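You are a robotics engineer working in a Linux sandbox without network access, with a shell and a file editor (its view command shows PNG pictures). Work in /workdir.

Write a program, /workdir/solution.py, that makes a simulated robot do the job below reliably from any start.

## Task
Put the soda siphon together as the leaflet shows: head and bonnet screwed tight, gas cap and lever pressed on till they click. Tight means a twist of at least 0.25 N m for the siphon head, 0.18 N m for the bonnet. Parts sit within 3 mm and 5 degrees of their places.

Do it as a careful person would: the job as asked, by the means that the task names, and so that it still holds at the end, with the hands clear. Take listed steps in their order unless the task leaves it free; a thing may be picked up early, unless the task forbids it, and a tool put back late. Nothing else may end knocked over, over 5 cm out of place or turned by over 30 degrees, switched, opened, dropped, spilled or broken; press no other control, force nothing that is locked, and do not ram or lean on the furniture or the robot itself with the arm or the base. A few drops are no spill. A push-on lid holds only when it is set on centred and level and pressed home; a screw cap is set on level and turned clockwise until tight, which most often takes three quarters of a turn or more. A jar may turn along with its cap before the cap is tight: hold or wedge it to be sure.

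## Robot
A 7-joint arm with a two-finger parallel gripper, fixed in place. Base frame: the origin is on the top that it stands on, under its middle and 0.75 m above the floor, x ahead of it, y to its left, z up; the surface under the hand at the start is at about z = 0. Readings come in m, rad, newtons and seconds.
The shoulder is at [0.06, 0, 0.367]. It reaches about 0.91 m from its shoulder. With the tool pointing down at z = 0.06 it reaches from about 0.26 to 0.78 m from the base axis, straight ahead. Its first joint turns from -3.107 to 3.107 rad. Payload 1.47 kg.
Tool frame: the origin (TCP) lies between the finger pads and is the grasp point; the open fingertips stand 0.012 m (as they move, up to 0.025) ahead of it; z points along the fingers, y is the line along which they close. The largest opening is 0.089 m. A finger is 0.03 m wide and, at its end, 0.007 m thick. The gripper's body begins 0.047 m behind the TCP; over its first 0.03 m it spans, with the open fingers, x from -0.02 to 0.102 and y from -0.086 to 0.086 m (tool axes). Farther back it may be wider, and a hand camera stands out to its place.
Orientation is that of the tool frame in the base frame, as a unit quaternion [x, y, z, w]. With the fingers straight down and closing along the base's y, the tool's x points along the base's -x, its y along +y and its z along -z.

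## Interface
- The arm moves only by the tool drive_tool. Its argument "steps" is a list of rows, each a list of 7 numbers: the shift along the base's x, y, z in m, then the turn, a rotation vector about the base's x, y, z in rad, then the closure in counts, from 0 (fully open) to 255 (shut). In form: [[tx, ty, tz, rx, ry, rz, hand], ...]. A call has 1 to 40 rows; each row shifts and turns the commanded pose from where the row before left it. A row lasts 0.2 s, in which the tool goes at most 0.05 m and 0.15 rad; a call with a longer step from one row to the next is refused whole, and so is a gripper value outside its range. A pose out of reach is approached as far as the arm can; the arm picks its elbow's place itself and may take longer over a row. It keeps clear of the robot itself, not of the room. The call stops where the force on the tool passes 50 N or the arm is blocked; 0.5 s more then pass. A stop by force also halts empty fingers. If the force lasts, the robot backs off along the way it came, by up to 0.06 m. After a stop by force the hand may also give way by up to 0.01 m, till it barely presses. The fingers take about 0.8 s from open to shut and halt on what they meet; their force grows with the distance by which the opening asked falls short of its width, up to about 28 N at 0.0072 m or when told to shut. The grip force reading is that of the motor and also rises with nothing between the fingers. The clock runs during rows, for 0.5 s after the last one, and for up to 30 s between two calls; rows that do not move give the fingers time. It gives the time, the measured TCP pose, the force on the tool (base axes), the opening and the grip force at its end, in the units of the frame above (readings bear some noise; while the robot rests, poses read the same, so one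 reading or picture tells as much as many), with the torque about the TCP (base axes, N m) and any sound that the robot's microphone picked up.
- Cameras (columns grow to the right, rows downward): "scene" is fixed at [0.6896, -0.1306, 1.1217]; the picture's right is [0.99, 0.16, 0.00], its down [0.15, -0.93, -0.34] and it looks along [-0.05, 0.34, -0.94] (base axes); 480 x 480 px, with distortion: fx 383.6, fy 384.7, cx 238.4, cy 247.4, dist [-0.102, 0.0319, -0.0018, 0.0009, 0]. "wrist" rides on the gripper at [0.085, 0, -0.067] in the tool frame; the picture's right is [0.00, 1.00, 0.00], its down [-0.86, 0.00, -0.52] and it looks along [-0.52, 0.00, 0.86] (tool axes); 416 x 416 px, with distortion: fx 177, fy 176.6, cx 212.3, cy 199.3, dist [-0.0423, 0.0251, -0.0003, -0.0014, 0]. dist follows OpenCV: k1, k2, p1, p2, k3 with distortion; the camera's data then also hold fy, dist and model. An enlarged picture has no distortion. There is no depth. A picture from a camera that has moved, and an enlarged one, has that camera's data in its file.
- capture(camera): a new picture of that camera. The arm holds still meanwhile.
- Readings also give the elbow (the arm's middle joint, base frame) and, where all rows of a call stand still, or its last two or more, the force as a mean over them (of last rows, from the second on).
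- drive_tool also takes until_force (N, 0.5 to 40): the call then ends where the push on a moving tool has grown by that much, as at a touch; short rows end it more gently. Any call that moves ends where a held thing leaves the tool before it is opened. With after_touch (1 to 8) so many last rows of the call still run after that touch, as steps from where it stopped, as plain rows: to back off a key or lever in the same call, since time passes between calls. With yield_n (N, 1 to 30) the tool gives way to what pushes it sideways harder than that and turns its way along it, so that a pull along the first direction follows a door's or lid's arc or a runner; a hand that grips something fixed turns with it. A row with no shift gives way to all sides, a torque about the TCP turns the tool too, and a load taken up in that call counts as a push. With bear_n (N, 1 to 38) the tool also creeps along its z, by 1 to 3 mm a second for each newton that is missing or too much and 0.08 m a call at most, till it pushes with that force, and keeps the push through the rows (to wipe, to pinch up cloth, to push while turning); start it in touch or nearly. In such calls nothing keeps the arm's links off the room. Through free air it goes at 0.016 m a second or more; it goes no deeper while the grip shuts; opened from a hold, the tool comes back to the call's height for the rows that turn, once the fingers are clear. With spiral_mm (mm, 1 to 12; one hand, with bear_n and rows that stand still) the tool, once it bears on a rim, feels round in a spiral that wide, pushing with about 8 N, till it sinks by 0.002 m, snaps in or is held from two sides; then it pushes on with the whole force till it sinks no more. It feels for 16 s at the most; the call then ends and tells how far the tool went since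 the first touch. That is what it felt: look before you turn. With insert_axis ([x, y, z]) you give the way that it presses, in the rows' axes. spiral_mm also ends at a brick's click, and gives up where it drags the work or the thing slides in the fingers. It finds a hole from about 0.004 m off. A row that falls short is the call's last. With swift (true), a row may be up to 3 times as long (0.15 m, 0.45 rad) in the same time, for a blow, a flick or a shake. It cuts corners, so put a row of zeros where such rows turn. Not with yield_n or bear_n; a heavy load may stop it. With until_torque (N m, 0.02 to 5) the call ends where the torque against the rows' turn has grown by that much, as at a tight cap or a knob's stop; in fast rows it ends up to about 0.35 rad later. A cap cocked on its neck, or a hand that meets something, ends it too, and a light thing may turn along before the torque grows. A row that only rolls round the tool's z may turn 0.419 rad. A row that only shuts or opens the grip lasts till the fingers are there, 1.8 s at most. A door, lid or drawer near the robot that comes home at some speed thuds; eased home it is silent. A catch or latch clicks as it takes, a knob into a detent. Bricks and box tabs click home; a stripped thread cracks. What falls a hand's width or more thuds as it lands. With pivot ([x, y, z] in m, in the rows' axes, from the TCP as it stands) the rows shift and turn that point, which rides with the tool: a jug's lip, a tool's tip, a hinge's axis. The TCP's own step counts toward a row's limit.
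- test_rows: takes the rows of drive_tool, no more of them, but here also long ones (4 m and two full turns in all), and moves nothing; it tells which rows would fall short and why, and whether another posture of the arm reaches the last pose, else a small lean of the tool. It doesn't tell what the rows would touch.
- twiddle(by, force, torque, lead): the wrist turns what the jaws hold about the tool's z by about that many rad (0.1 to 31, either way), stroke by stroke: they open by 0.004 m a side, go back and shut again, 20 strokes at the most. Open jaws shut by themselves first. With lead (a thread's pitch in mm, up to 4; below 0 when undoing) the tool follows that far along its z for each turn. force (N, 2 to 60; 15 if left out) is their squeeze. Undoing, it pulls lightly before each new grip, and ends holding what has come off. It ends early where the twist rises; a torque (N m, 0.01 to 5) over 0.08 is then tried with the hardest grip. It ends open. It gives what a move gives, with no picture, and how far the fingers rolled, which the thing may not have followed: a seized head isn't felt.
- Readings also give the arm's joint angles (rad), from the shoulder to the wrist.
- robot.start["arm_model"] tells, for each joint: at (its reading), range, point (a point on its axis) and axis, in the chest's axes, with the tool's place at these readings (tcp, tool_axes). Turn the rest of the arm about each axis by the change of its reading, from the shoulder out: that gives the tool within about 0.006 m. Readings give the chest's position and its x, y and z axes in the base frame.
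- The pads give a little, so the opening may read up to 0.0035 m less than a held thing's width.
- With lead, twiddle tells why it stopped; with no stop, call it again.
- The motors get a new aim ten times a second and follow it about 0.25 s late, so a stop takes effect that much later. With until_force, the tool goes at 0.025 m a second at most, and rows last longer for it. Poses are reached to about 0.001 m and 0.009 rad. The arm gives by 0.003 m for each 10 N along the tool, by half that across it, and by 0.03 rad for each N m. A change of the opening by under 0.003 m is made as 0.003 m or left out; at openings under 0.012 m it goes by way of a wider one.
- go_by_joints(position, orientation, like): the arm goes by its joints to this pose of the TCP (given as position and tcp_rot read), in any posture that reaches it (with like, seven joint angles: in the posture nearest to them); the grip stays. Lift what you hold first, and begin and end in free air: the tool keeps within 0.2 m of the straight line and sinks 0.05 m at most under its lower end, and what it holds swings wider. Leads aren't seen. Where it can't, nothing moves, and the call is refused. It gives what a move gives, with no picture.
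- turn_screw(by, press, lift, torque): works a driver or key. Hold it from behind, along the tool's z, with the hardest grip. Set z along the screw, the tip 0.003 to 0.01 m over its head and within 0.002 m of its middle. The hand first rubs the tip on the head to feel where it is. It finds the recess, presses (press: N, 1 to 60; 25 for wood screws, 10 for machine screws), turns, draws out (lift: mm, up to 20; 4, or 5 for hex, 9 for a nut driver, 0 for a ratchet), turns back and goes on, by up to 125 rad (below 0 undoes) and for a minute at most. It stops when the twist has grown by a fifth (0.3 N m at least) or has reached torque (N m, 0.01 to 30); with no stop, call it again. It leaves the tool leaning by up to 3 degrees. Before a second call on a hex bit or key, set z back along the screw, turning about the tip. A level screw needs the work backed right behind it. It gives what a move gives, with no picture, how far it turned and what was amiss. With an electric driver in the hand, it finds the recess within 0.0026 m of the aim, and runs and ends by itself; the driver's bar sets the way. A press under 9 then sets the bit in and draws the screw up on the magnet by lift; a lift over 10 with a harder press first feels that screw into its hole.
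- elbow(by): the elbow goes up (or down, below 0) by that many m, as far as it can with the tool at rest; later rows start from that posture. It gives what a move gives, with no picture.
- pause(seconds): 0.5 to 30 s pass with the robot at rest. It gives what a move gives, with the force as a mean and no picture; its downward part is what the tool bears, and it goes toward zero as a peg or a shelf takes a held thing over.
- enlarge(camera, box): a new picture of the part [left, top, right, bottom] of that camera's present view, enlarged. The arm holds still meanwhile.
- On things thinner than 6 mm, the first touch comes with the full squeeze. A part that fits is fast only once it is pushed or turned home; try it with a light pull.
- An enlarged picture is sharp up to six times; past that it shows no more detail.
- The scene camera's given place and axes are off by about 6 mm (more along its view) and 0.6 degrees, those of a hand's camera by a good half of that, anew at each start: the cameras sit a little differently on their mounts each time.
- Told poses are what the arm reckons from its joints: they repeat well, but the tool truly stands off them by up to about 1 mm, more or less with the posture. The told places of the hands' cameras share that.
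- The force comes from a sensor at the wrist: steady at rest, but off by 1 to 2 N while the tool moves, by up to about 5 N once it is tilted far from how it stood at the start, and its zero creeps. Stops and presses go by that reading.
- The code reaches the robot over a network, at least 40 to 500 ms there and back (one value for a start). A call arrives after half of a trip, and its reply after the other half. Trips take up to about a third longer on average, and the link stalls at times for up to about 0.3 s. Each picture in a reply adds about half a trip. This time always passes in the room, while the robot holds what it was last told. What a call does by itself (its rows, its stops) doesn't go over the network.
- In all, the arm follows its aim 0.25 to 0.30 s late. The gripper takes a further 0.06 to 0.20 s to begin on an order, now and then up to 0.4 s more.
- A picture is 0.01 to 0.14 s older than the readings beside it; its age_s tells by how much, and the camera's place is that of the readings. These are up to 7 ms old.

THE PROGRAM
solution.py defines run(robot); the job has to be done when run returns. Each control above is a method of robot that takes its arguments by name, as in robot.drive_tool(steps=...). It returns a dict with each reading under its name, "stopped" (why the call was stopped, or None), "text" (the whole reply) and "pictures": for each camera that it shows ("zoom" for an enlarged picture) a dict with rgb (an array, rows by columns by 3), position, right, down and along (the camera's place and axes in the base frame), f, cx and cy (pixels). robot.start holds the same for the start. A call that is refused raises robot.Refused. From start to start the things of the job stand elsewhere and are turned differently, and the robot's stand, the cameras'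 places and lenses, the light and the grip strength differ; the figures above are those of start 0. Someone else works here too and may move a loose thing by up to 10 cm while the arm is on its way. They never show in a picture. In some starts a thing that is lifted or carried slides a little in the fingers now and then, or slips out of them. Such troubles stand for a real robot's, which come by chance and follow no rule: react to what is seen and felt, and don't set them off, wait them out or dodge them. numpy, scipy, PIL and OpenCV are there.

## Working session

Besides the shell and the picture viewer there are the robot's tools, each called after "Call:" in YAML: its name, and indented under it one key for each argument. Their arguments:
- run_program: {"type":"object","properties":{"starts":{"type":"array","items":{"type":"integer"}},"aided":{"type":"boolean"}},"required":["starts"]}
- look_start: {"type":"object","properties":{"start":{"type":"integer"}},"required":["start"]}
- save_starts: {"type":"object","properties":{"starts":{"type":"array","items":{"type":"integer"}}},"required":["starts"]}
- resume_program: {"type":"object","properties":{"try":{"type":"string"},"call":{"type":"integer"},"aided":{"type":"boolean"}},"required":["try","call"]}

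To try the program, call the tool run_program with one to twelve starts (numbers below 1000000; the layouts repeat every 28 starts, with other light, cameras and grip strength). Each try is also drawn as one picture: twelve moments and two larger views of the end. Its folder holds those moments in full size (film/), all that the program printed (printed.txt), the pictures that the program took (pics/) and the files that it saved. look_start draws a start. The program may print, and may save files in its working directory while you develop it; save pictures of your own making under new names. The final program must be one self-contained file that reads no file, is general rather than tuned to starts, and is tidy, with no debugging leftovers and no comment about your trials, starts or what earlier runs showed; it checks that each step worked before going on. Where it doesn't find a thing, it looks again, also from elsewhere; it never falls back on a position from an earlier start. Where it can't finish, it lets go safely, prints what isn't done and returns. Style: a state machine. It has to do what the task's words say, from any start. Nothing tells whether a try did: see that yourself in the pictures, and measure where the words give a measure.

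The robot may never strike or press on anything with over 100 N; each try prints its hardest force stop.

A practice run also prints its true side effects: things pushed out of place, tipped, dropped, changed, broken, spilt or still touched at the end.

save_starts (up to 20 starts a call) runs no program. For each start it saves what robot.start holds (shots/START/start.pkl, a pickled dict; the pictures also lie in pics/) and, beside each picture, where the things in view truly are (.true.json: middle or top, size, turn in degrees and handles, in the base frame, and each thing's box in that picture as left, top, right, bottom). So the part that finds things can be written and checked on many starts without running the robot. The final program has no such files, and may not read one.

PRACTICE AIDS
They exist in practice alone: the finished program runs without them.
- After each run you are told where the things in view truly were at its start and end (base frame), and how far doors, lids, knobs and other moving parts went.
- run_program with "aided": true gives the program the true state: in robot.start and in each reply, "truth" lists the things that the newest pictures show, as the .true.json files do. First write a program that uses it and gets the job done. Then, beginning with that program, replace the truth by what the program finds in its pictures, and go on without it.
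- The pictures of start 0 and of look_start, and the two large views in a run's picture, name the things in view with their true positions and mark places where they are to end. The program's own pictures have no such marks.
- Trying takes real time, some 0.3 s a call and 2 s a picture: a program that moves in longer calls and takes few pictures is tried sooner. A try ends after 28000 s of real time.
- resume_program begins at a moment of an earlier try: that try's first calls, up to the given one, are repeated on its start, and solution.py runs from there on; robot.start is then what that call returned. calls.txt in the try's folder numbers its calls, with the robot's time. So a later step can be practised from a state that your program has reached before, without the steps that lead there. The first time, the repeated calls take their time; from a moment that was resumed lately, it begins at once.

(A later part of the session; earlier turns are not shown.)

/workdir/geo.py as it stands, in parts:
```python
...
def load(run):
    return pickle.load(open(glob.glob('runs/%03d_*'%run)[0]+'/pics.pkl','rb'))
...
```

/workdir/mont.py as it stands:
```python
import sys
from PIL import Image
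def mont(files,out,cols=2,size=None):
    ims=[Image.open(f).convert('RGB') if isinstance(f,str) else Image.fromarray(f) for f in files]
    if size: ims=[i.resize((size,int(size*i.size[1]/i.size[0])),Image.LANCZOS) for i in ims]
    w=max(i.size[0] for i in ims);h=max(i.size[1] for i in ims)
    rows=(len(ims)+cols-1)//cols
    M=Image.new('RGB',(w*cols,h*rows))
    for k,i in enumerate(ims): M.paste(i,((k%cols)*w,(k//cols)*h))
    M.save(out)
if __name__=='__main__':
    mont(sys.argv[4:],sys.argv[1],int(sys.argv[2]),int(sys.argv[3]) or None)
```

```bash
cd /workdir; cat off.py; cat solution.py | head -150
```

```text
import pickle,glob,numpy as np,cv2,time,sys
for f in sorted(glob.glob('src/[a-y]_*.py')): exec(compile(open(f).read(),f,'exec'))
from mont import mont
np.set_printoptions(precision=1,suppress=True,linewidth=170)
def data(s):
    f=glob.glob(f'runs/018_start{s}/pics.pkl') or glob.glob(f'runs/017_start{s}/pics.pkl')
    return pickle.load(open(f[0],'rb'))
def truepose(part,t):
    c=np.array(t['centre']); yaw=np.radians(t['yaw']+90)
    if part is HEAD and t['tilt']>45:
        ax=level(np.radians(t['yaw']-90)); Xd=-np.cross(UP,ax)*np.cos(.19)+UP*np.sin(.19)
        R=np.array([Xd,np.cross(ax,Xd),ax]).T; return frame(R,c-R@[-.01,0,.027]+[0,0,0])
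    R=turn(UP*yaw)
    if t['tilt']>45: R=R@turn(Y*np.radians(-t['tilt']))
    off={'siphon head':[-.01,0,.027],'soda lever':[.018,0,.0205]}.get(part.name,[0,0,part.middle[2]])
    return frame(R[:3,:3],c-R[:3,:3]@off)
def draw(view,items,crop=None):
    im=np.clip(view.rgb,0,255).astype(np.uint8).copy()
    for thing,pose in items:
        if pose is None: continue
        p,n=outline(thing,pose,view)
        for u in view.project(placed(pose,p)): cv2.circle(im,tuple(np.round(u*16).astype(int)),10,(0,255,0),-1,cv2.LINE_AA,4)
    return im
import numpy as np, pickle, time
from scipy.spatial.transform import Rotation as Rot
np.set_printoptions(precision=4,suppress=True,linewidth=150)
UP=np.array([0,0,1.])
def unit(v): v=np.asarray(v,float); return v/np.linalg.norm(v)
def rz(a): return Rot.from_rotvec([0,0,a]).as_matrix()
def ry(a): return Rot.from_rotvec([0,a,0]).as_matrix()
def toolR(yaw,tilt=0):
    # yaw: heading the camera looks to (tool -x); tilt>0: fingers point along heading
    return rz(yaw)@ry(-tilt)@np.diag([-1.,1,-1])
class X:
    def __init__(s,robot,start=None,hand=0):
        s.r=robot; s.s0=robot.start if start is None else pickle.load(open(f'/workdir/shots/{start}/start.pkl','rb')); s.st=robot.start; s.hand=hand; s.pics=[]; s.truth={}
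        s.note(robot.start)
    def note(s,r):
        if 'position' in r: s.st=r
        for t in r.get('truth',[]) or []: s.truth[t['name']]=t
        return r
    @property
    def p(s): return np.array(s.st['position'])
    @property
    def R(s): return Rot.from_quat(s.st['tcp_rot']).as_matrix()
    def rows(s,p,R=None,hand=None,step=0.045,turn=0.14,rv=None):
        if hand is not None: s.hand=hand
        d=np.array(p)-s.p
        if rv is None: rv=np.zeros(3) if R is None else Rot.from_matrix(R@s.R.T).as_rotvec()
        n=max(1,int(np.ceil(max(np.linalg.norm(d)/step,np.linalg.norm(rv)/turn))))
        return [[*map(float,d/n),*map(float,np.array(rv)/n),s.hand]]*n
    def drive(s,rows,**k):
        for i in range(0,len(rows),40):
            r=s.note(s.r.drive_tool(steps=rows[i:i+40],**k))
            if r['stopped']: break
        return r
    def go(s,p,R=None,hand=None,step=0.045,turn=0.14,rv=None,**k):
        r=s.drive(s.rows(p,R,hand,step,turn,rv),**k)
        return r
    def grip(s,hand):
        s.hand=hand; return s.drive([[0,0,0,0,0,0,hand]])
    def keep(s,c,tag):
        s.pics.append(dict(c,tag=tag,p=s.p,R=s.R,opening=s.st['opening'],q=s.st['joint angles'],truth=dict(s.truth)))
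    def cap(s,cam='wrist',tag=''):
        r=s.note(s.r.capture(camera=cam)); c=r['pictures'][cam]; s.keep(c,tag); return c
    def wcam(s):
        c=s.s0['pictures']['wrist']; R0=Rot.from_quat(s.s0['tcp_rot']).as_matrix(); p0=np.array(s.s0['position'])
        A=s.R@R0.T
        return dict(c,position=s.p+A@(c['position']-p0),right=A@c['right'],down=A@c['down'],along=A@c['along'])
    def zoom(s,P,rad,cam='wrist',tag=''):
        import cv2
        c=s.wcam() if cam=='wrist' else s.s0['pictures']['scene']
        v=np.array([c['right'],c['down'],c['along']])@(np.array(P)-c['position'])
        K=np.array([[c['f'],0,c['cx']],[0,c['fy'],c['cy']],[0,0,1]])
        u=cv2.projectPoints(v[None],np.zeros(3),np.zeros(3),K,np.array(c['dist']))[0].ravel()
        W=c['rgb'].shape[0]; h=min(max(c['f']*rad/v[2],W/12),W/2)
        u=np.clip(u,h,W-h)
        r=s.note(s.r.enlarge(camera=cam,box=[int(u[0]-h),int(u[1]-h),int(u[0]+h),int(u[1]+h)]))
        z=r['pictures']['zoom']; s.keep(z,tag); return z
    def save(s,n='pics.pkl'): pickle.dump(s.pics,open(n,'wb'))
    def show(s,t=''):
        e=[l for l in snd(s.st) if not l.startswith('stopped in row')]
        e=[l for l in e if not l.startswith('mean force')]
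        if e: print('   >>',e)
        r=s.st; print(t,'t',r['time'],'p',r['position'],'F',r['contact_force'],'T',r['ft_torque'],'open',r['opening'],r['grip_force'],'q7',r['joint angles'][6],'|',(r['stopped'] or '')[:70])
R0=np.diag([1.,-1,-1])
def wrap(a): return (a+np.pi)%(2*np.pi)-np.pi
def split(p,R):
    az=np.arctan2(p[1],p[0]); L=rz(-az)@R; z=L[:,2]
    ax=np.cross(-UP,z); n=np.linalg.norm(ax); sw=ax/n*np.arctan2(n,-z[2]) if n>1e-9 else np.zeros(3)
    T=R0.T@Rot.from_rotvec(-sw).as_matrix()@L
    return np.array([az,np.hypot(p[0],p[1]),p[2],sw[0],sw[1],np.arctan2(T[1,0],T[0,0])])
def join(c):
    return np.array([c[1]*np.cos(c[0]),c[1]*np.sin(c[0]),c[2]]), rz(c[0])@Rot.from_rotvec([c[3],c[4],0]).as_matrix()@R0@rz(c[5])
def travel(x,p,R,hand=None):
    if hand is not None: x.hand=hand
    a=split(x.p,x.R); b=split(p,R)
    for n in range(1,200):
        P=[join(a+(b-a)*i/n) for i in range(n+1)]
        rows=[[*map(float,q[0]-o[0]),*map(float,Rot.from_matrix(q[1]@o[1].T).as_rotvec()),x.hand] for o,q in zip(P,P[1:])]
        A=np.array(rows)
        if np.linalg.norm(A[:,:3],axis=1).max()<0.048 and np.linalg.norm(A[:,3:6],axis=1).max()<0.145: break
    return x.drive(rows)
def twistR(p,tw,out=0,side=0):
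    return join(np.array([np.arctan2(p[1],p[0]),1,0,side,-out,tw]))[1]
class Arm:
    def __init__(s,st):
        m=st['arm_model']; s.q0=np.array(m['at']); s.lim=np.array(m['range']); o=np.array(st['chest position'])
        s.pt=np.array(m['point'])+o; s.ax=np.array(m['axis']); s.ax/=np.linalg.norm(s.ax,axis=1)[:,None]
        s.tcp=np.array(m['tcp'])+o; s.Rt=Rot.from_matrix(np.array(m['tool_axes']).T).as_matrix()
    def fk(s,q):
        Rs=Rot.from_rotvec(s.ax*(np.array(q)-s.q0)[:,None]).as_matrix()
        R=np.eye(3); t=np.zeros(3); P=[];A=[]
        for i in range(7):
            P.append(R@s.pt[i]+t); A.append(R@s.ax[i])
            t=R@(s.pt[i]-Rs[i]@s.pt[i])+t; R=R@Rs[i]
        return R@s.tcp+t,R@s.Rt,np.array(P),np.array(A)
    def ik(s,p,R,q=None):
        if q is None:
            c=split(p,R); q=np.array([c[0],0.2,0,1.6,0,1.0,c[5]])
        q=np.array(q,float); w=np.array([1,1,.15,1,1,1,1.])
        for it in range(60):
            pp,RR,P,A=s.fk(q)
            e=np.r_[p-pp,Rot.from_matrix(R@RR.T).as_rotvec()*.3]
            if np.linalg.norm(e)<1e-4: return q
            J=np.r_[np.cross(A,pp-P).T,A.T*.3]*w
            d=w*(J.T@np.linalg.solve(J@J.T+1e-4*np.eye(6),e))
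            q=np.clip(q+d*min(1,.4/np.abs(d).max()),s.lim[:,0]+.02,s.lim[:,1]-.02)
        return None
def jgo(x,p,R):
    if not hasattr(x,'arm'): x.arm=Arm(x.s0)
    q=x.arm.ik(np.array(p),R); assert q is not None,('no ik',p)
    r=x.note(x.r.go_by_joints(position=list(map(float,p)),orientation=list(map(float,Rot.from_matrix(R).as_quat())),like=list(map(float,q))))
    x.q=q
    return r
def err(x,p,R): return np.r_[(x.p-p)*1000,Rot.from_matrix(x.R@R.T).as_rotvec()*1000].round(1)
def cnt(w): return float(np.clip(255*(1-w/0.0888),0,255))
def fine(x,p,R,tol=.00035,n=6):
    p=np.array(p)
    for i in range(n):
        e=p-x.p
        if np.linalg.norm(e[:2])<tol and abs(e[2])<.0008: break
        x.drive([[*map(float,e*.7),0,0,0,x.hand]])
def both(x,P,rad,tag):
    x.zoom(P,rad,tag=tag); x.zoom(P,rad,cam='scene',tag=tag+' S')
def snd(r): return [l for l in r['text'].split('\n') if not l.split(':')[0] in ('time','position','tcp_rot','contact_force','ft_torque','opening','grip_force','joint angles','elbow',"joints allow a turn about the tool's z of",'chest position','chest axes')]
def touch(x,d,f=3,**k):
    r=x.go(x.p+[0,0,-d],step=.002,until_force=f,**k); x.show('touch'); return r
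def tr(x,*names):
    for n in names:
        t=x.truth[n]; print('  T',n,t['centre'],t['yaw'],t['tilt'],t['foot_top_z'],{k:v for k,v in t.items() if k not in('name','centre','yaw','tilt','size','foot_top_z')})
def headpose(t):
    a=np.radians(t['yaw']-90); ax=np.array([np.cos(a),np.sin(a),0]); Xd=-np.cross(UP,ax)*np.cos(.19)+UP*np.sin(.19)
    R=np.array([Xd,np.cross(ax,Xd),ax]).T
    return R,np.array(t['centre'])-R@[-.01,0,.027]
def frame(z,xh):
    z=unit(z); xx=unit(np.array(xh)-z*np.dot(xh,z)); return np.array([xx,np.cross(z,xx),z]).T
SH=np.array([.06,0,0])
def az(p): return np.arctan2(p[1],p[0]-.06)
def vpose(p,heading,tilt=0): return np.array(p,float),toolR(heading,tilt)
def ikq(x,p,R):
    a=az(p); tw=wrap(-(np.arctan2(R[1,0],R[0,0])-a))
    return x.arm.ik(p,R,[a,0.2,0,1.6,0,1.0,tw])
def jg(x,p,R):
    q=ikq(x,np.array(p),R)
    if q is None: print('no ik',p); return False
    try: x.note(x.r.go_by_joints(position=list(map(float,p)),orientation=list(map(float,Rot.from_matrix(R).as_quat())),like=list(map(float,q))))
    except x.r.Refused as e: print('refused',p,e); return False
    return True
def tile(x,box,tag,cam='wrist'):
    z=x.note(x.r.enlarge(camera=cam,box=box))['pictures']['zoom']; x.keep(z,tag)
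def clampr(P,lo,hi):
    d=np.array(P[:2])-SH[:2]; r=np.linalg.norm(d); return SH[:2]+d/r*np.clip(r,lo,hi)
```

```bash
cd /workdir && for f in e15 e7 e10 e11 e12 e13 e14; do echo "=== $f"; cat $f.py; done; cat t7.py t10.py t10.sh
```

```text
=== e15
SH=np.array([.06,0,0])
def az(p): return np.arctan2(p[1],p[0]-.06)
def vpose(p,heading,tilt=0): return np.array(p,float),toolR(heading,tilt)
def ikq(x,p,R):
    a=az(p); tw=wrap(-(np.arctan2(R[1,0],R[0,0])-a))
    return x.arm.ik(p,R,[a,0.2,0,1.6,0,1.0,tw])
def jg(x,p,R):
    q=ikq(x,np.array(p),R)
    if q is None: print('no ik',p); return False
    try: x.note(x.r.go_by_joints(position=list(map(float,p)),orientation=list(map(float,Rot.from_matrix(R).as_quat())),like=list(map(float,q))))
    except x.r.Refused as e: print('refused',p,e); return False
    return True
def tile(x,box,tag,cam='wrist'):
    z=x.note(x.r.enlarge(camera=cam,box=box))['pictures']['zoom']; x.keep(z,tag)
def clampr(P,lo,hi):
    d=np.array(P[:2])-SH[:2]; r=np.linalg.norm(d); return SH[:2]+d/r*np.clip(r,lo,hi)
def run(robot):
    x=X(robot); x.arm=Arm(robot.start)
    for a in (-.5,.5):
        jg(x,SH+rz(a)@[.32,0,.45],toolR(a-.4*a,.2))
        tile(x,[58,10,358,310],'over')
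    G={.2516:[.6,.295,0],.1796:[.6,.245,0],.2684:[.49,-.08,0],.4506:[.6,.245,0]}
    B=np.array(x.truth['siphon bottle']['centre'] if 'siphon bottle' in x.truth else G[robot.start['position'][0]]); B[2]=.171; a=az(B)
    for k in range(4):
        jg(x,[*clampr(B,.3,.58),.42],toolR(a+np.pi/4+k*np.pi/2))
        for b in ([0,70,160,230],[128,70,288,230],[256,70,416,230]): tile(x,b,'survey')
        tile(x,[0,0,416,416],'wide')
        x.zoom(B,.04,tag='neck')
    for k in range(4):
        jg(x,[*B[:2],.23],toolR(a+np.pi/4+(3-k)*np.pi/2)); x.zoom(B,.035,tag='neck')
    jg(x,[*clampr(B,.3,.58),.32],toolR(a+np.pi/4))
    for n in ['riser tube','neck seal','siphon head','valve spring','valve pin','bonnet','gas cap','soda lever']:
        if n not in x.truth: print('unseen',n); continue
        P=np.array(x.truth[n]['centre']); h=np.arctan2(P[1]-B[1],P[0]-B[0])+np.pi/2
        if n=='riser tube': P[2]=.175
        for k in range(2):
            hh=h+k*np.pi
            if abs(wrap(hh-az(P)))<.15: hh+=.3
            if jg(x,[*clampr(P,.29,.63),.31],toolR(hh)): x.zoom(P,.075 if n in('siphon head','soda lever') else .04,tag=n)
    if robot.start['position'][0] in(.4481,.3172):
        for n,t in list(x.truth.items()):
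            if n not in('leaflet','gas cartridge box'): x.zoom(t['centre'],max(t['size'])*.6,'scene','side '+n)
        for h,w in ((0,0),(0,255),(np.pi/2,0),(np.pi/2,128),(np.pi/2,255)):
            c=robot.start['pictures']['scene']['position']; p=np.array([.4,0,.33]); d=p-c
            jg(x,p,toolR(np.arctan2(d[1],d[0])+np.pi/2-h)); x.grip(w); x.zoom(p+[0,0,.1],.17,'scene','hand')
        x.zoom([0.05,0,.15],.3,'scene','stand')
    x.save()
=== e7
def run(robot):
    x=X(robot,3,cnt(.04)); x.note(robot.pause(seconds=.5)); x.go(x.p+[0,0,.08]); x.zoom([.5,.02,.02],.06,'scene')
    t=x.truth['siphon head']; a=np.radians(t['yaw']+90); Xd=np.array([np.cos(a),np.sin(a),0]); o=np.array([*t['centre'][:2],0])+Xd*.010
    R=frame(-UP,Xd); 
    if split(o,R)[5]>0: R=frame(-UP,-Xd)
    jgo(x,o+[0,0,.12],R); x.grip(cnt(.065)); fine(x,o+[0,0,.085],R); x.zoom(o+[0,0,.03],.07,tag='pre'); x.go(o+[0,0,.036]); x.grip(255); x.show('grip')
    x.go(o+[0,0,.26]); both(x,x.p-[0,0,.01],.06,'held'); tr(x,'siphon head'); x.show()
    B=np.array([.45,.295,.171]); R=twistR(B,-2.6); jgo(x,B+[0,0,.09],R); x.zoom(B+[0,0,.02],.06,'scene'); 
    t=x.truth['siphon head']; a=np.radians(t['yaw']+90); o=np.array(t['centre'])+.01*np.array([np.cos(a),np.sin(a),0]); off=x.p-o; print(off)
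    fine(x,B+[off[0],off[1],.058],R); both(x,B+[0,0,.02],.06,'over'); tr(x,'siphon head')
    touch(x,.04,4); x.zoom(B+[0,0,.02],.06,'scene'); tr(x,'siphon head','neck seal')
    x.drive([[0]*6+[255]]*3,bear_n=6); x.show('bear')
    for i in range(13):
        x.drive([[0,0,0,0,0,-.2,255]]*2,bear_n=6,until_torque=.35); x.show(i)
        if i%4==3: x.zoom(B+[0,0,.02],.06,'scene'); tr(x,'siphon head','siphon bottle')
        if x.st['stopped']: break
    x.save()
=== e10
def pick(x,P,R,z,w,hand,tag):
    jgo(x,[*P[:2],.3],R); x.go([*P[:2],z+.045],R,hand=cnt(w)); fine(x,[*P[:2],z+.045],R); x.zoom(P,.03,tag=tag); x.go([*P[:2],z]); x.grip(hand); x.show(tag+' grip')
    x.go([*P[:2],.3]); both(x,x.p-[0,0,.025],.03,tag+' held'); tr(x,tag); x.show()
    return x.p-x.truth[tag]['centre']
def run(robot):
    x=X(robot,3,cnt(.065)); B=np.array([.4507,.2953,.209]); x.note(robot.pause(seconds=.5)); x.go([*x.p[:2],.3])
    R=frame(-UP,[0,-1,0]); P=np.array([.456,.197,.011])
    pick(x,P,R,.039,.03,cnt(.009),'valve spring')
    x.go(B+[0,0,.05]); fine(x,B+[0,0,.044],R); both(x,B,.03,'over'); touch(x,.018,3); x.zoom(B,.03,'scene'); tr(x,'valve spring'); x.grip(cnt(.025)); x.go(x.p+[0,0,.04]); both(x,B,.03,'spring in'); tr(x,'valve spring'); x.go([*x.p[:2],.3])
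    P=np.array([.335,.212,.021]); R=frame(-UP,[0,-1,0])
    pick(x,P,R,.05,.025,255,'valve pin')
    x.go(B+[0,0,.08]); fine(x,B+[0,0,.066],R); both(x,B+[0,0,.01],.03,'over'); touch(x,.03,2); x.zoom(B+[0,0,.01],.03,'scene'); tr(x,'valve pin'); x.grip(cnt(.025)); x.go(x.p+[0,0,.04]); both(x,B+[0,0,.01],.03,'pin in'); tr(x,'valve pin','valve spring'); x.go([*x.p[:2],.3])
    P=np.array([.589,.176,.014]); R=twistR(P,0)
    off=pick(x,P,R,.034,.05,255,'bonnet')
    R=twistR(B,-2.6); jgo(x,B+[0,0,.09],R); fine(x,B+[0,0,.072],R); both(x,B+[0,0,.03],.03,'over'); touch(x,.06,3); x.zoom(B+[0,0,.01],.03,'scene'); tr(x,'bonnet','valve pin')
    for f in (5,9):
        x.drive([[0]*6+[255]]*5,bear_n=f); x.show('bear')
    for i in range(6):
        x.drive([[0,0,0,0,0,-.15,255]]*6,bear_n=9,until_torque=.2); x.show(i)
        if x.st['stopped']: break
    x.zoom(B+[0,0,.01],.03,'scene'); tr(x,'bonnet','valve pin','valve spring')
    x.save()
=== e11
def pick(x,P,R,z,w,hand,tag):
    jgo(x,[*P[:2],.3],R); x.go([*P[:2],z+.045],R,hand=cnt(w)); fine(x,[*P[:2],z+.045],R); x.zoom(P,.03,tag=tag); x.go([*P[:2],z]); x.grip(hand); x.show(tag+' grip')
    x.go([*P[:2],.3]); x.zoom(x.p-[0,0,.025],.03,tag=tag+' held'); tr(x,tag)
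def press(x,n):
    for i in range(n):
        x.drive([[0,0,-.001,0,0,0,x.hand]]*2+[[0]*6+[x.hand]]*2); x.show('press')
        if x.st['stopped'] or x.st['contact_force'][2]>42 or 'click' in x.st['text']: break
def run(robot):
    x=X(robot,3,255); B=np.array([.4507,.2953,.209])
    for i in range(3):
        x.note(robot.twiddle(by=20,force=25,torque=.28,lead=2)); x.show('twiddle'); x.zoom(B+[0,0,.01],.03,'scene'); tr(x,'bonnet','valve pin','siphon head')
        if 'twist' in x.st['text']: break
    x.hand=cnt(.045); x.go([*x.p[:2],.3])
    t=x.truth['siphon head']; a=np.radians(t['yaw']+90); Xd=np.array([np.cos(a),np.sin(a),0]); S=B+Xd*.038; S[2]=.1915
    P=np.array([.57,.231,.008]); R=frame(-UP,Xd); pick(x,P+Xd*.003,R,.030,.04,255,'gas cap')
    off=x.p-x.truth['gas cap']['centre']; x.go(S+Xd*.003+[0,0,.05]); fine(x,S+Xd*.003+[0,0,.036],R); both(x,S,.03,'over'); touch(x,.02,3); x.zoom(S,.03,'scene'); tr(x,'gas cap')
    press(x,10); x.zoom(S,.03,'scene'); tr(x,'gas cap'); x.go(x.p+[0,0,.0]); x.drive([[0,0,.003,0,0,0,cnt(.03)]]+[[0]*6+[cnt(.03)]]*3); x.hand=cnt(.03); x.go([*x.p[:2],.3]); both(x,S,.04,'cap on'); tr(x,'gas cap')
    a=np.radians(155); L=np.array([np.cos(a),np.sin(a),0]); P=np.array([.7513,.2444,0]); z=-UP*np.cos(.4)-L*np.sin(.4); R=frame(z,-L)
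    p=P+[0,0,.008]-z*.024; x.hand=cnt(.06); jgo(x,p+[0,0,.12],R); x.go(p+[0,0,.05]); x.zoom(P+[0,0,.02],.05,tag='lever'); x.go(p); x.grip(255); x.show('lever grip'); x.go(p+[0,0,.1]); x.go([.6,.15,.25]); both(x,x.p+z*.02,.05,'lever held'); tr(x,'soda lever')
    q=np.array([.55,.08,0]); jgo(x,q+p-P+[0,0,.1],R); x.go(q+p-P+[0,0,.008]); touch(x,.015); x.grip(cnt(.06)); x.go(x.p+[0,0,.06]); x.zoom(q+[0,0,.02],.05,'scene'); tr(x,'soda lever')
    t=x.truth['soda lever']; a=np.radians(t['yaw']+90); L=np.array([np.cos(a),np.sin(a),0]); P=np.array(t['centre'])-L*.018
    R=frame(-UP,-L); pick(x,P,R,.027,.06,255,'soda lever')
    R=frame(-UP,-Xd); jgo(x,B+[0,0,.09],R); fine(x,B+[0,0,.065],R); both(x,B+[0,0,.03],.05,'over'); touch(x,.04,3); x.zoom(B+[0,0,.02],.05,'scene'); tr(x,'soda lever')
    press(x,10); x.zoom(B+[0,0,.02],.05,'scene'); x.drive([[0,0,.003,0,0,0,cnt(.06)]]+[[0]*6+[cnt(.06)]]*3); x.hand=cnt(.06); x.go([*x.p[:2],.31]); both(x,B+[0,0,.02],.06,'lever on'); tr(x,'soda lever','bonnet','valve pin','siphon head')
    x.save()
=== e12
def press(x,n,lean):
    F0=np.array(x.st['contact_force']); d=np.zeros(2)
    for i in range(n):
        x.drive([[*map(float,d/2),-.001,0,0,0,x.hand]]*2+[[0]*6+[x.hand]]*2); x.show('press')
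        F=np.array(x.st['contact_force'])-F0; d=.00015*(F[:2]-lean*(F[2]+3))+np.array([-.8,-.55])*.00015
        if x.st['stopped'] or x.st['contact_force'][2]>44 or 'click' in x.st['text']: break
def run(robot):
    x=X(robot,3,0); B=np.array([.4505,.2953,.209]); x.note(robot.pause(seconds=.5))
    a=np.radians(-5); Xd=np.array([np.cos(a),np.sin(a),0]); S=B+Xd*.038; S[2]=.198
    R=x.R; x.grip(cnt(.02)); fine(x,B+[0,0,.055],R); touch(x,.02,3); press(x,20,np.zeros(2)); x.zoom(B+[0,0,.02],.05,'scene'); x.go([*x.p[:2],.31]); x.zoom(B+[0,0,.02],.05,'scene'); tr(x,'soda lever','gas cap','bonnet','valve pin')
    x.save()
=== e13
def press(x,n,lean):
    F0=np.array(x.st['contact_force']); d=np.zeros(2)
    for i in range(n):
        x.drive([[*map(float,d/2),-.001,0,0,0,x.hand]]*2+[[0]*6+[x.hand]]*2); x.show('press')
        F=np.array(x.st['contact_force'])-F0; d=.00015*(F[:2]-lean*(F[2]+3))+np.array([-.8,-.55])*.00015
        if x.st['stopped'] or x.st['contact_force'][2]>44 or 'heard' in x.st: break
def run(robot):
    x=X(robot,3,0); B=np.array([.4505,.2953,.209]); x.note(robot.pause(seconds=.5))
    a=np.radians(-5); Xd=np.array([np.cos(a),np.sin(a),0]); S=B+Xd*.038; S[2]=.198
    R=x.R; x.grip(cnt(.06)); x.go(B+[0,0,.036],R); x.grip(255); x.go(B+[0,0,.09]); x.go([.55,.08,.3]); x.go([.55,.08,.035]); touch(x,.015); x.grip(cnt(.06)); x.go([.55,.08,.3]); 
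    R=frame(-UP,Xd); jgo(x,S+Xd*.003+[0,0,.08],R); x.grip(cnt(.003)); fine(x,S+Xd*.003+[0,0,.035],R); x.zoom(S,.04,'scene'); touch(x,.02,2); press(x,20,Xd[:2]*.15); x.zoom(S,.04,'scene'); x.go([*x.p[:2],.3]); x.zoom(S,.04,'scene'); tr(x,'gas cap','siphon head','siphon bottle')
    R=twistR(B,0); x.hand=cnt(.045); jgo(x,B+[0,0,.07],R); x.grip(cnt(.045)); fine(x,B+[0,0,.05],R); x.go(B+[0,0,.022]); x.grip(255); x.show('grip')
    for i in range(12):
        x.drive([[0,0,0,0,0,-.03,255]]+[[0]*6+[255]]*2); x.show('more')
    x.grip(cnt(.045)); x.go(B+[0,0,.07]); x.zoom(S,.06,'scene'); tr(x,'bonnet','siphon head','siphon bottle')
    x.save()
=== e14
def yaws(x,B):
    x.zoom(B,.12,'scene'); print('   yaws',[x.truth[n]['yaw'] for n in('bonnet','siphon head','siphon bottle')],x.truth['bonnet']['foot_top_z'])
def run(robot):
    x=X(robot,3,0); B=np.array([.4505,.2953,.209]); x.note(robot.pause(seconds=.5))
    R=x.R; x.grip(cnt(.06)); x.go(B+[0,0,.036],R); x.grip(255); x.go(B+[0,0,.09]); x.go([.55,.08,.3]); x.go([.55,.08,.035]); touch(x,.015); x.grip(cnt(.06)); x.go([.55,.08,.3]); 
    R=twistR(B,-1.5); x.hand=cnt(.045); jgo(x,B+[0,0,.07],R); x.grip(cnt(.045)); fine(x,B+[0,0,.05],R); x.go(B+[0,0,.02]); x.grip(255); x.show('grip'); yaws(x,B)
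    for sg,T in ((1,.1),(1,.15),(1,.2),(-1,.25),(-1,.3),(-1,.4),(1,.2),(1,.3),(-1,.5),(-1,.7),(-1,1.)):
        x.drive([[0,0,0,0,0,sg*.04,255]]*(5 if sg>0 else 15),until_torque=T); x.show((sg,T)); yaws(x,B)
    x.save()
from off import *
for s in (map(int,sys.argv[1:]) if sys.argv[1:] else range(20)):
    P=data(s); eye=Eye(); T=P[-1]['truth']
    V=lambda tag:[View(p,eye) for p in P if p['tag']==tag]
    eye.learn_tint(V('over'))
    B=np.array([*T['siphon bottle']['centre'][:2],0])
    bore=calibrate(eye,V('neck'),B+[.004,-.003,.170]); t0=time.time()
    S=V('survey'); tb=Table(S,bore); t1=time.time()
    t=T['peg board']; R=turn(UP*np.radians(t['yaw'])); bp=shift(np.array([*t['centre'][:2],0]))@R
    o=f"{s} hex {(np.degrees(heading(tb.fixtures[BOTTLE][:,0]))-T['siphon bottle']['yaw'])%180-90:.0f} board {flat_distance(tb.fixtures[BOARD][:,3],bp[:,3])*1000:.1f} {np.degrees(turn_between(bp,tb.fixtures[BOARD])[2]):.1f} |"
    tb.search(PARTS[1:],S)
    for part in (HEAD,LEVER,BONNET,SEAL,CAP,PIN,SPRING):
        sc,pose=0,tb.parts.get(part)
        if pose is None: o+=f" {part.name[-4:]} NONE"; continue
        tb.parts[part]=pose
        tp=truepose(part,T[part.name]); d=(placed(pose,part.middle)-placed(tp,part.middle))*1000
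        o+=f" {part.name[-4:]} {np.hypot(*d[:2]):.0f}"+(f" A{np.degrees(np.arccos(min(1,pose[:3,2]@tp[:3,2]))):.0f}" if pose[:3,2]@tp[:3,2]<.99 else '')
    print(o,f'{t1-t0:.1f}+{time.time()-t1:.1f}s')
    im=np.dstack([np.minimum(Relief(tb.prisms(),0).at(tb.grid)**.5*480,255),tb.bare*100,tb.top*150]).astype(np.uint8); cv2.imwrite(f'v/map{s}.png',im[...,::-1])
    im=np.dstack([np.minimum(Relief(tb.prisms(),0).at(tb.grid)**.5*480,255),tb.bare*100,tb.top*150]).astype(np.uint8)
    for p in tb.free_spots(np.array([.06,0,0])): cv2.circle(im,tuple(((p-tb.grid[0,0])[1::-1]/.002).astype(int).tolist()),6,(255,255,255),-1)
    cv2.imwrite(f'v/map{s}.png',im[...,::-1])
    tb.parts[RISER]=tb.fixtures[BOARD]@shift((-.055,.015,.018))
    names=lambda d:{k.name:v for k,v in d.items()}
    pickle.dump(dict(tb.__dict__,ground=None,parts=names(tb.parts),fixtures=names(tb.fixtures)),open(f'v/table{s}.pkl','wb'))
from off import *
TH={t.name:t for t in (*PARTS,BOTTLE,BOARD,STAND)}
def table(s):
    d=pickle.load(open(f'v/table{s}.pkl','rb')); tb=Table.__new__(Table); tb.__dict__.update(d)
    tb.parts={TH[k]:v for k,v in d['parts'].items()}; tb.fixtures={TH[k]:v for k,v in d['fixtures'].items()}
    tb.ground=Relief([prisms_of(t.pieces,tb.fixtures[t])[0] for t in (BOTTLE,BOARD)],0); return tb
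SE={RISER:(0,21,0,91),SEAL:(0,174,0,0),HEAD:(0,154.8,8,0),SPRING:(0,191,6,91),PIN:(0,199,0,91),BONNET:(0,199,4,0),CAP:(38,181,1,0),LEVER:(0,216,1,0)}
if __name__=='__main__':
  for s in map(int,sys.argv[1:]):
    tb=table(s); ch=Chain(pickle.load(open(f'shots/{s}/start.pkl','rb'))); T=data(s)[-1]['truth']
    for p in PARTS[1:]:
        tp=truepose(p,T[p.name]); tb.parts[p]=raised(tp,tb.ground.at(tp[:3,3])-p.foot(tp))
    o=f'{s}:'
    base=shift(tb.bore*[1,1,0])@turn(UP*s)
    for p in PARTS:
        x,z,rel,st=SE[p]; seat=base@shift((x*MM,0,z*MM)); pose=tb.parts[p]
        goals=[raised(seat,rel*MM)@turn(UP*a) for a in (np.arange(12)*np.pi/6 if p is not LEVER else [0])]
        t0=time.time(); pl=Planner(p,tb,ch); w=''
        for k in range(4):
            m=pl.plan(pose,goals,np.radians(st))
            if m is None: w+=' FAIL'; break
            tl=lambda P:round(np.degrees(np.pi-lean(P@m.grip)))
            if not(m.final and tl(pose)==0 and k==0): w+=f' {tl(pose)}>{tl(m.goal)}'+('' if m.final else 'L' if lean(m.goal)>.1 else 'S')
            if m.final: break
            pose=m.goal
        if w: o+=f' |{p.name[-4:]}{w} {time.time()-t0:.0f}s'
        tb.parts[p]=seat
    print(o,flush=True)
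export OMP_NUM_THREADS=1; (python3 t10.py 0 1 2 3 4 5 6 7 8 9 > v/o1 2>&1 &  python3 t10.py 10 11 12 13 14 15 16 17 18 19 > v/o2 2>&1; wait); cat v/o1 v/o2
```

View /workdir/start0/pics/000_scene.png

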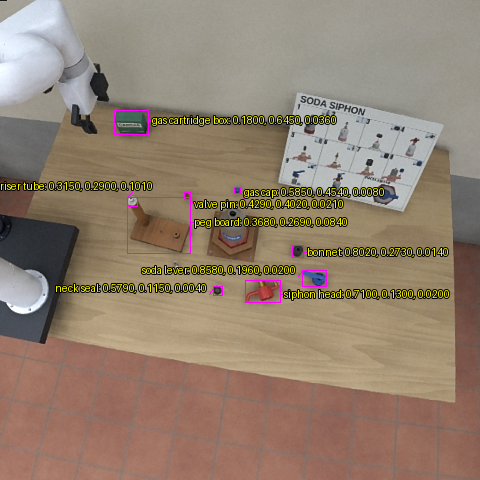

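```bash
cd /workdir && ls runs | tr '\n' ' '; for r in 016* 015* 014*; do :; done; for d in runs/016* runs/014*; do echo "== $d"; cut -c1-230 $d/printed.txt | head -45; done; python3 - <<'E'
import pickle
s=pickle.load(open('/workdir/shots/3/start.pkl','rb'))
print(s.keys()); print(s['arm_model']['range']); print({k:v for k,v in s['pictures']['wrist'].items() if k!='rgb'})
E
```

```text
002_start0 003_start0 004_start11 005_start11 006_start3 007_start3 008_start3 009_start3 010_start3 011_start3 012_start3 013_start3 014_start3 015_start3 016_start3 017_start0 017_start1 017_start10 017_start2 017_start4 017_start5 017_start6 017_start7 017_start8 017_start9 018_start0 018_start11 018_start12 018_start13 018_start14 018_start15 018_start16 018_start17 018_start18 018_start19 018_start3 018_start6 == runs/016_start3
touch t 649.5 p [0.5503, 0.0798, 0.0272] F [0.8, 0.6, 0.0] T [-0.09, 0.14, 0.01] open 0.0388 28.0 q7 -2.794 | stopped in row 6: the force on the tool changed by as much as was aske
grip t 666.5 p [0.4501, 0.2956, 0.2296] F [0.0, -0.1, 0.0] T [-0.06, 0.14, 0.0] open 0.0308 27.5 q7 -1.429 | 
   yaws [-80.0, -95.0, 1.0] [0.199, 0.226]
(1, 0.1) t 668.1 p [0.4501, 0.2954, 0.2296] F [0.5, 0.6, 0.0] T [-0.09, 0.12, 0.05] open 0.0308 27.5 q7 -1.449 | stopped in row 3: the torque grew by the amount asked; the commanded p
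   yaws [-79.0, -94.0, 0.0] [0.199, 0.226]
(1, 0.15) t 670.7 p [0.4503, 0.2951, 0.2298] F [0.8, 0.1, 0.1] T [-0.07, 0.14, -0.03] open 0.0308 27.8 q7 -1.637 | 
   yaws [-68.0, -83.0, 1.0] [0.199, 0.226]
(1, 0.2) t 672.9 p [0.4502, 0.2951, 0.2299] F [0.3, 0.3, -0.1] T [-0.07, 0.11, 0.0] open 0.0308 28.0 q7 -1.834 | 
   yaws [-57.0, -72.0, 1.0] [0.199, 0.226]
(-1, 0.25) t 676.8 p [0.4502, 0.2952, 0.2297] F [1.0, 0.2, 0.0] T [-0.07, 0.16, -0.06] open 0.0308 28.0 q7 -1.382 | stopped in row 13: the torque grew by the amount asked; the commanded 
   yaws [-82.0, -97.0, -1.0] [0.199, 0.226]
(-1, 0.3) t 679.1 p [0.4498, 0.2955, 0.2297] F [0.8, 0.7, 0.1] T [-0.07, 0.17, -0.05] open 0.0308 27.8 q7 -1.288 | stopped in row 4: the torque grew by the amount asked; the commanded p
   yaws [-84.0, -98.0, -2.0] [0.199, 0.226]
(-1, 0.4) t 680.8 p [0.4499, 0.2955, 0.2297] F [1.0, 0.2, 0.0] T [-0.06, 0.13, 0.02] open 0.0304 28.1 q7 -1.26 | stopped in row 3: the torque grew by the amount asked; the commanded p
   yaws [-83.0, -98.0, 0.0] [0.199, 0.226]
(1, 0.2) t 682.6 p [0.4497, 0.296, 0.2297] F [1.0, 0.6, -0.1] T [-0.06, 0.12, 0.07] open 0.0304 27.7 q7 -1.314 | stopped in row 3: the torque grew by the amount asked; the commanded p
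   yaws [-80.0, -95.0, 1.0] [0.199, 0.226]
(1, 0.3) t 685.2 p [0.4493, 0.2959, 0.2298] F [0.5, 0.4, 0.0] T [-0.06, 0.15, -0.03] open 0.0304 27.9 q7 -1.504 | 
   yaws [-69.0, -84.0, 2.0] [0.199, 0.226]
(-1, 0.5) t 689.2 p [0.4498, 0.2963, 0.2297] F [0.7, 0.3, 0.2] T [-0.08, 0.16, -0.04] open 0.0304 28.0 q7 -1.145 | stopped in row 11: the torque grew by the amount asked; the commanded 
   yaws [-89.0, -99.0, -1.0] [0.199, 0.226]
(-1, 0.7) t 693.9 p [0.45, 0.2973, 0.2294] F [0.6, 0.8, 0.4] T [-0.07, 0.14, -0.02] open 0.0308 27.7 q7 -0.881 | stopped in row 8: the torque grew by the amount asked; the commanded p
   yaws [-100.0, -102.0, -1.0] [0.199, 0.226]
(-1, 1.0) t 699.2 p [0.4507, 0.2969, 0.2295] F [3.3, 0.0, -0.1] T [-0.08, 0.13, 0.35] open 0.0308 27.8 q7 -0.291 | 
   yaws [-104.0, -104.0, -2.0] [0.199, 0.226]
== runs/014_start3
touch t 646.5 p [0.4505, 0.295, 0.2554] F [0.6, 0.2, 0.5] T [-0.05, 0.13, 0.0] open 0.02 0.0 q7 -2.374 | stopped in row 6: the force on the tool changed by as much as was aske
press t 648.0 p [0.451, 0.2954, 0.2553] F [-0.1, -0.4, 3.6] T [-0.08, 0.14, 0.0] open 0.02 0.1 q7 -2.374 | 
press t 649.6 p [0.4511, 0.2952, 0.2554] F [-0.8, -0.3, 6.7] T [-0.09, 0.19, 0.01] open 0.02 0.1 q7 -2.374 | 
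press t 651.2 p [0.4512, 0.2954, 0.2553] F [-1.2, -1.6, 9.9] T [-0.14, 0.2, 0.01] open 0.0204 0.1 q7 -2.372 | 
press t 652.8 p [0.4511, 0.2954, 0.2553] F [-1.2, -1.3, 12.5] T [-0.16, 0.23, 0.01] open 0.0204 0.6 q7 -2.374 | 
press t 654.4 p [0.4513, 0.2956, 0.2552] F [-2.4, -2.2, 16.0] T [-0.19, 0.29, 0.0] open 0.0208 1.1 q7 -2.372 | 
press t 656.0 p [0.4513, 0.2955, 0.2552] F [-2.9, -1.8, 18.8] T [-0.21, 0.31, 0.0] open 0.0208 1.7 q7 -2.374 | 
press t 657.5 p [0.4511, 0.2954, 0.2551] F [-1.3, -1.6, 21.2] T [-0.19, 0.27, 0.0] open 0.0208 1.3 q7 -2.372 | 
   >> ['heard: snap']
press t 659.6 p [0.4511, 0.2956, 0.2538] F [-3.3, -1.5, 22.6] T [-0.2, 0.44, -0.01] open 0.0212 1.9 q7 -2.374 | 
press t 661.2 p [0.4509, 0.2956, 0.2542] F [-1.3, -0.8, 25.2] T [-0.24, 0.43, -0.01] open 0.0172 4.1 q7 -2.372 | 
press t 662.9 p [0.451, 0.2957, 0.2542] F [-2.6, -2.2, 28.9] T [-0.33, 0.45, -0.01] open 0.0172 3.6 q7 -2.37 | 
press t 664.4 p [0.4509, 0.2956, 0.2542] F [-2.9, -1.7, 31.8] T [-0.32, 0.51, -0.02] open 0.0172 3.8 q7 -2.372 | 
press t 666.0 p [0.4508, 0.2956, 0.2542] F [-2.0, -1.8, 34.3] T [-0.34, 0.54, 0.0] open 0.0172 3.8 q7 -2.37 | 
press t 667.6 p [0.4509, 0.2956, 0.2541] F [-3.0, -2.6, 37.7] T [-0.38, 0.56, -0.01] open 0.0172 3.9 q7 -2.37 | 
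press t 669.2 p [0.4509, 0.2955, 0.2541] F [-3.9, -2.5, 40.7] T [-0.38, 0.61, -0.02] open 0.0176 4.3 q7 -2.372 | 
press t 670.8 p [0.4508, 0.2953, 0.2541] F [-2.2, -2.4, 41.3] T [-0.35, 0.62, 0.0] open 0.0176 4.4 q7 -2.372 | 
press t 672.4 p [0.4508, 0.2953, 0.2541] F [-3.5, -3.5, 45.1] T [-0.42, 0.68, -0.01] open 0.018 5.4 q7 -2.372 | 
  T soda lever [0.468, 0.292, 0.236] -99.0 0 [0.216, 0.257] {}
  T gas cap [0.488, 0.291, 0.19] 86.0 0 [0.182, 0.198] {}
  T bonnet [0.45, 0.295, 0.212] -81.0 0 [0.199, 0.226] {}
  T valve pin [0.451, 0.295, 0.22] -61.0 0 [0.199, 0.241] {}
dict_keys(['stopped', 'text', 'time', 'position', 'tcp_rot', 'contact_force', 'ft_torque', 'opening', 'grip_force', 'joint angles', 'elbow', 'chest position', 'chest axes', 'pictures', 'arm_model'])
[[-3.05433, 3.05433], [-2.02458, 2.05949], [-3.05433, 3.05433], [-0.05236, 3.15905], [-3.05433, 3.05433], [-1.65806, 3.10669], [-3.05433, 3.05433]]
{'position': array([0.2307, 0.3368, 0.427 ]), 'right': array([6.0e-04, 1.0e+00, 1.5e-03]), 'down': array([ 0.8555, -0.0013,  0.5178]), 'along': array([ 0.5178,  0.001 , -0.8555]), 'f': 177.0, 'cx': 212.3, 'cy': 199.3, 'fy': 176.6, 'dist': array([-0.0423,  0.0251, -0.0003, -0.0014,  0.    ]), 'model': 'radial', 'age_s': 0.035}
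```

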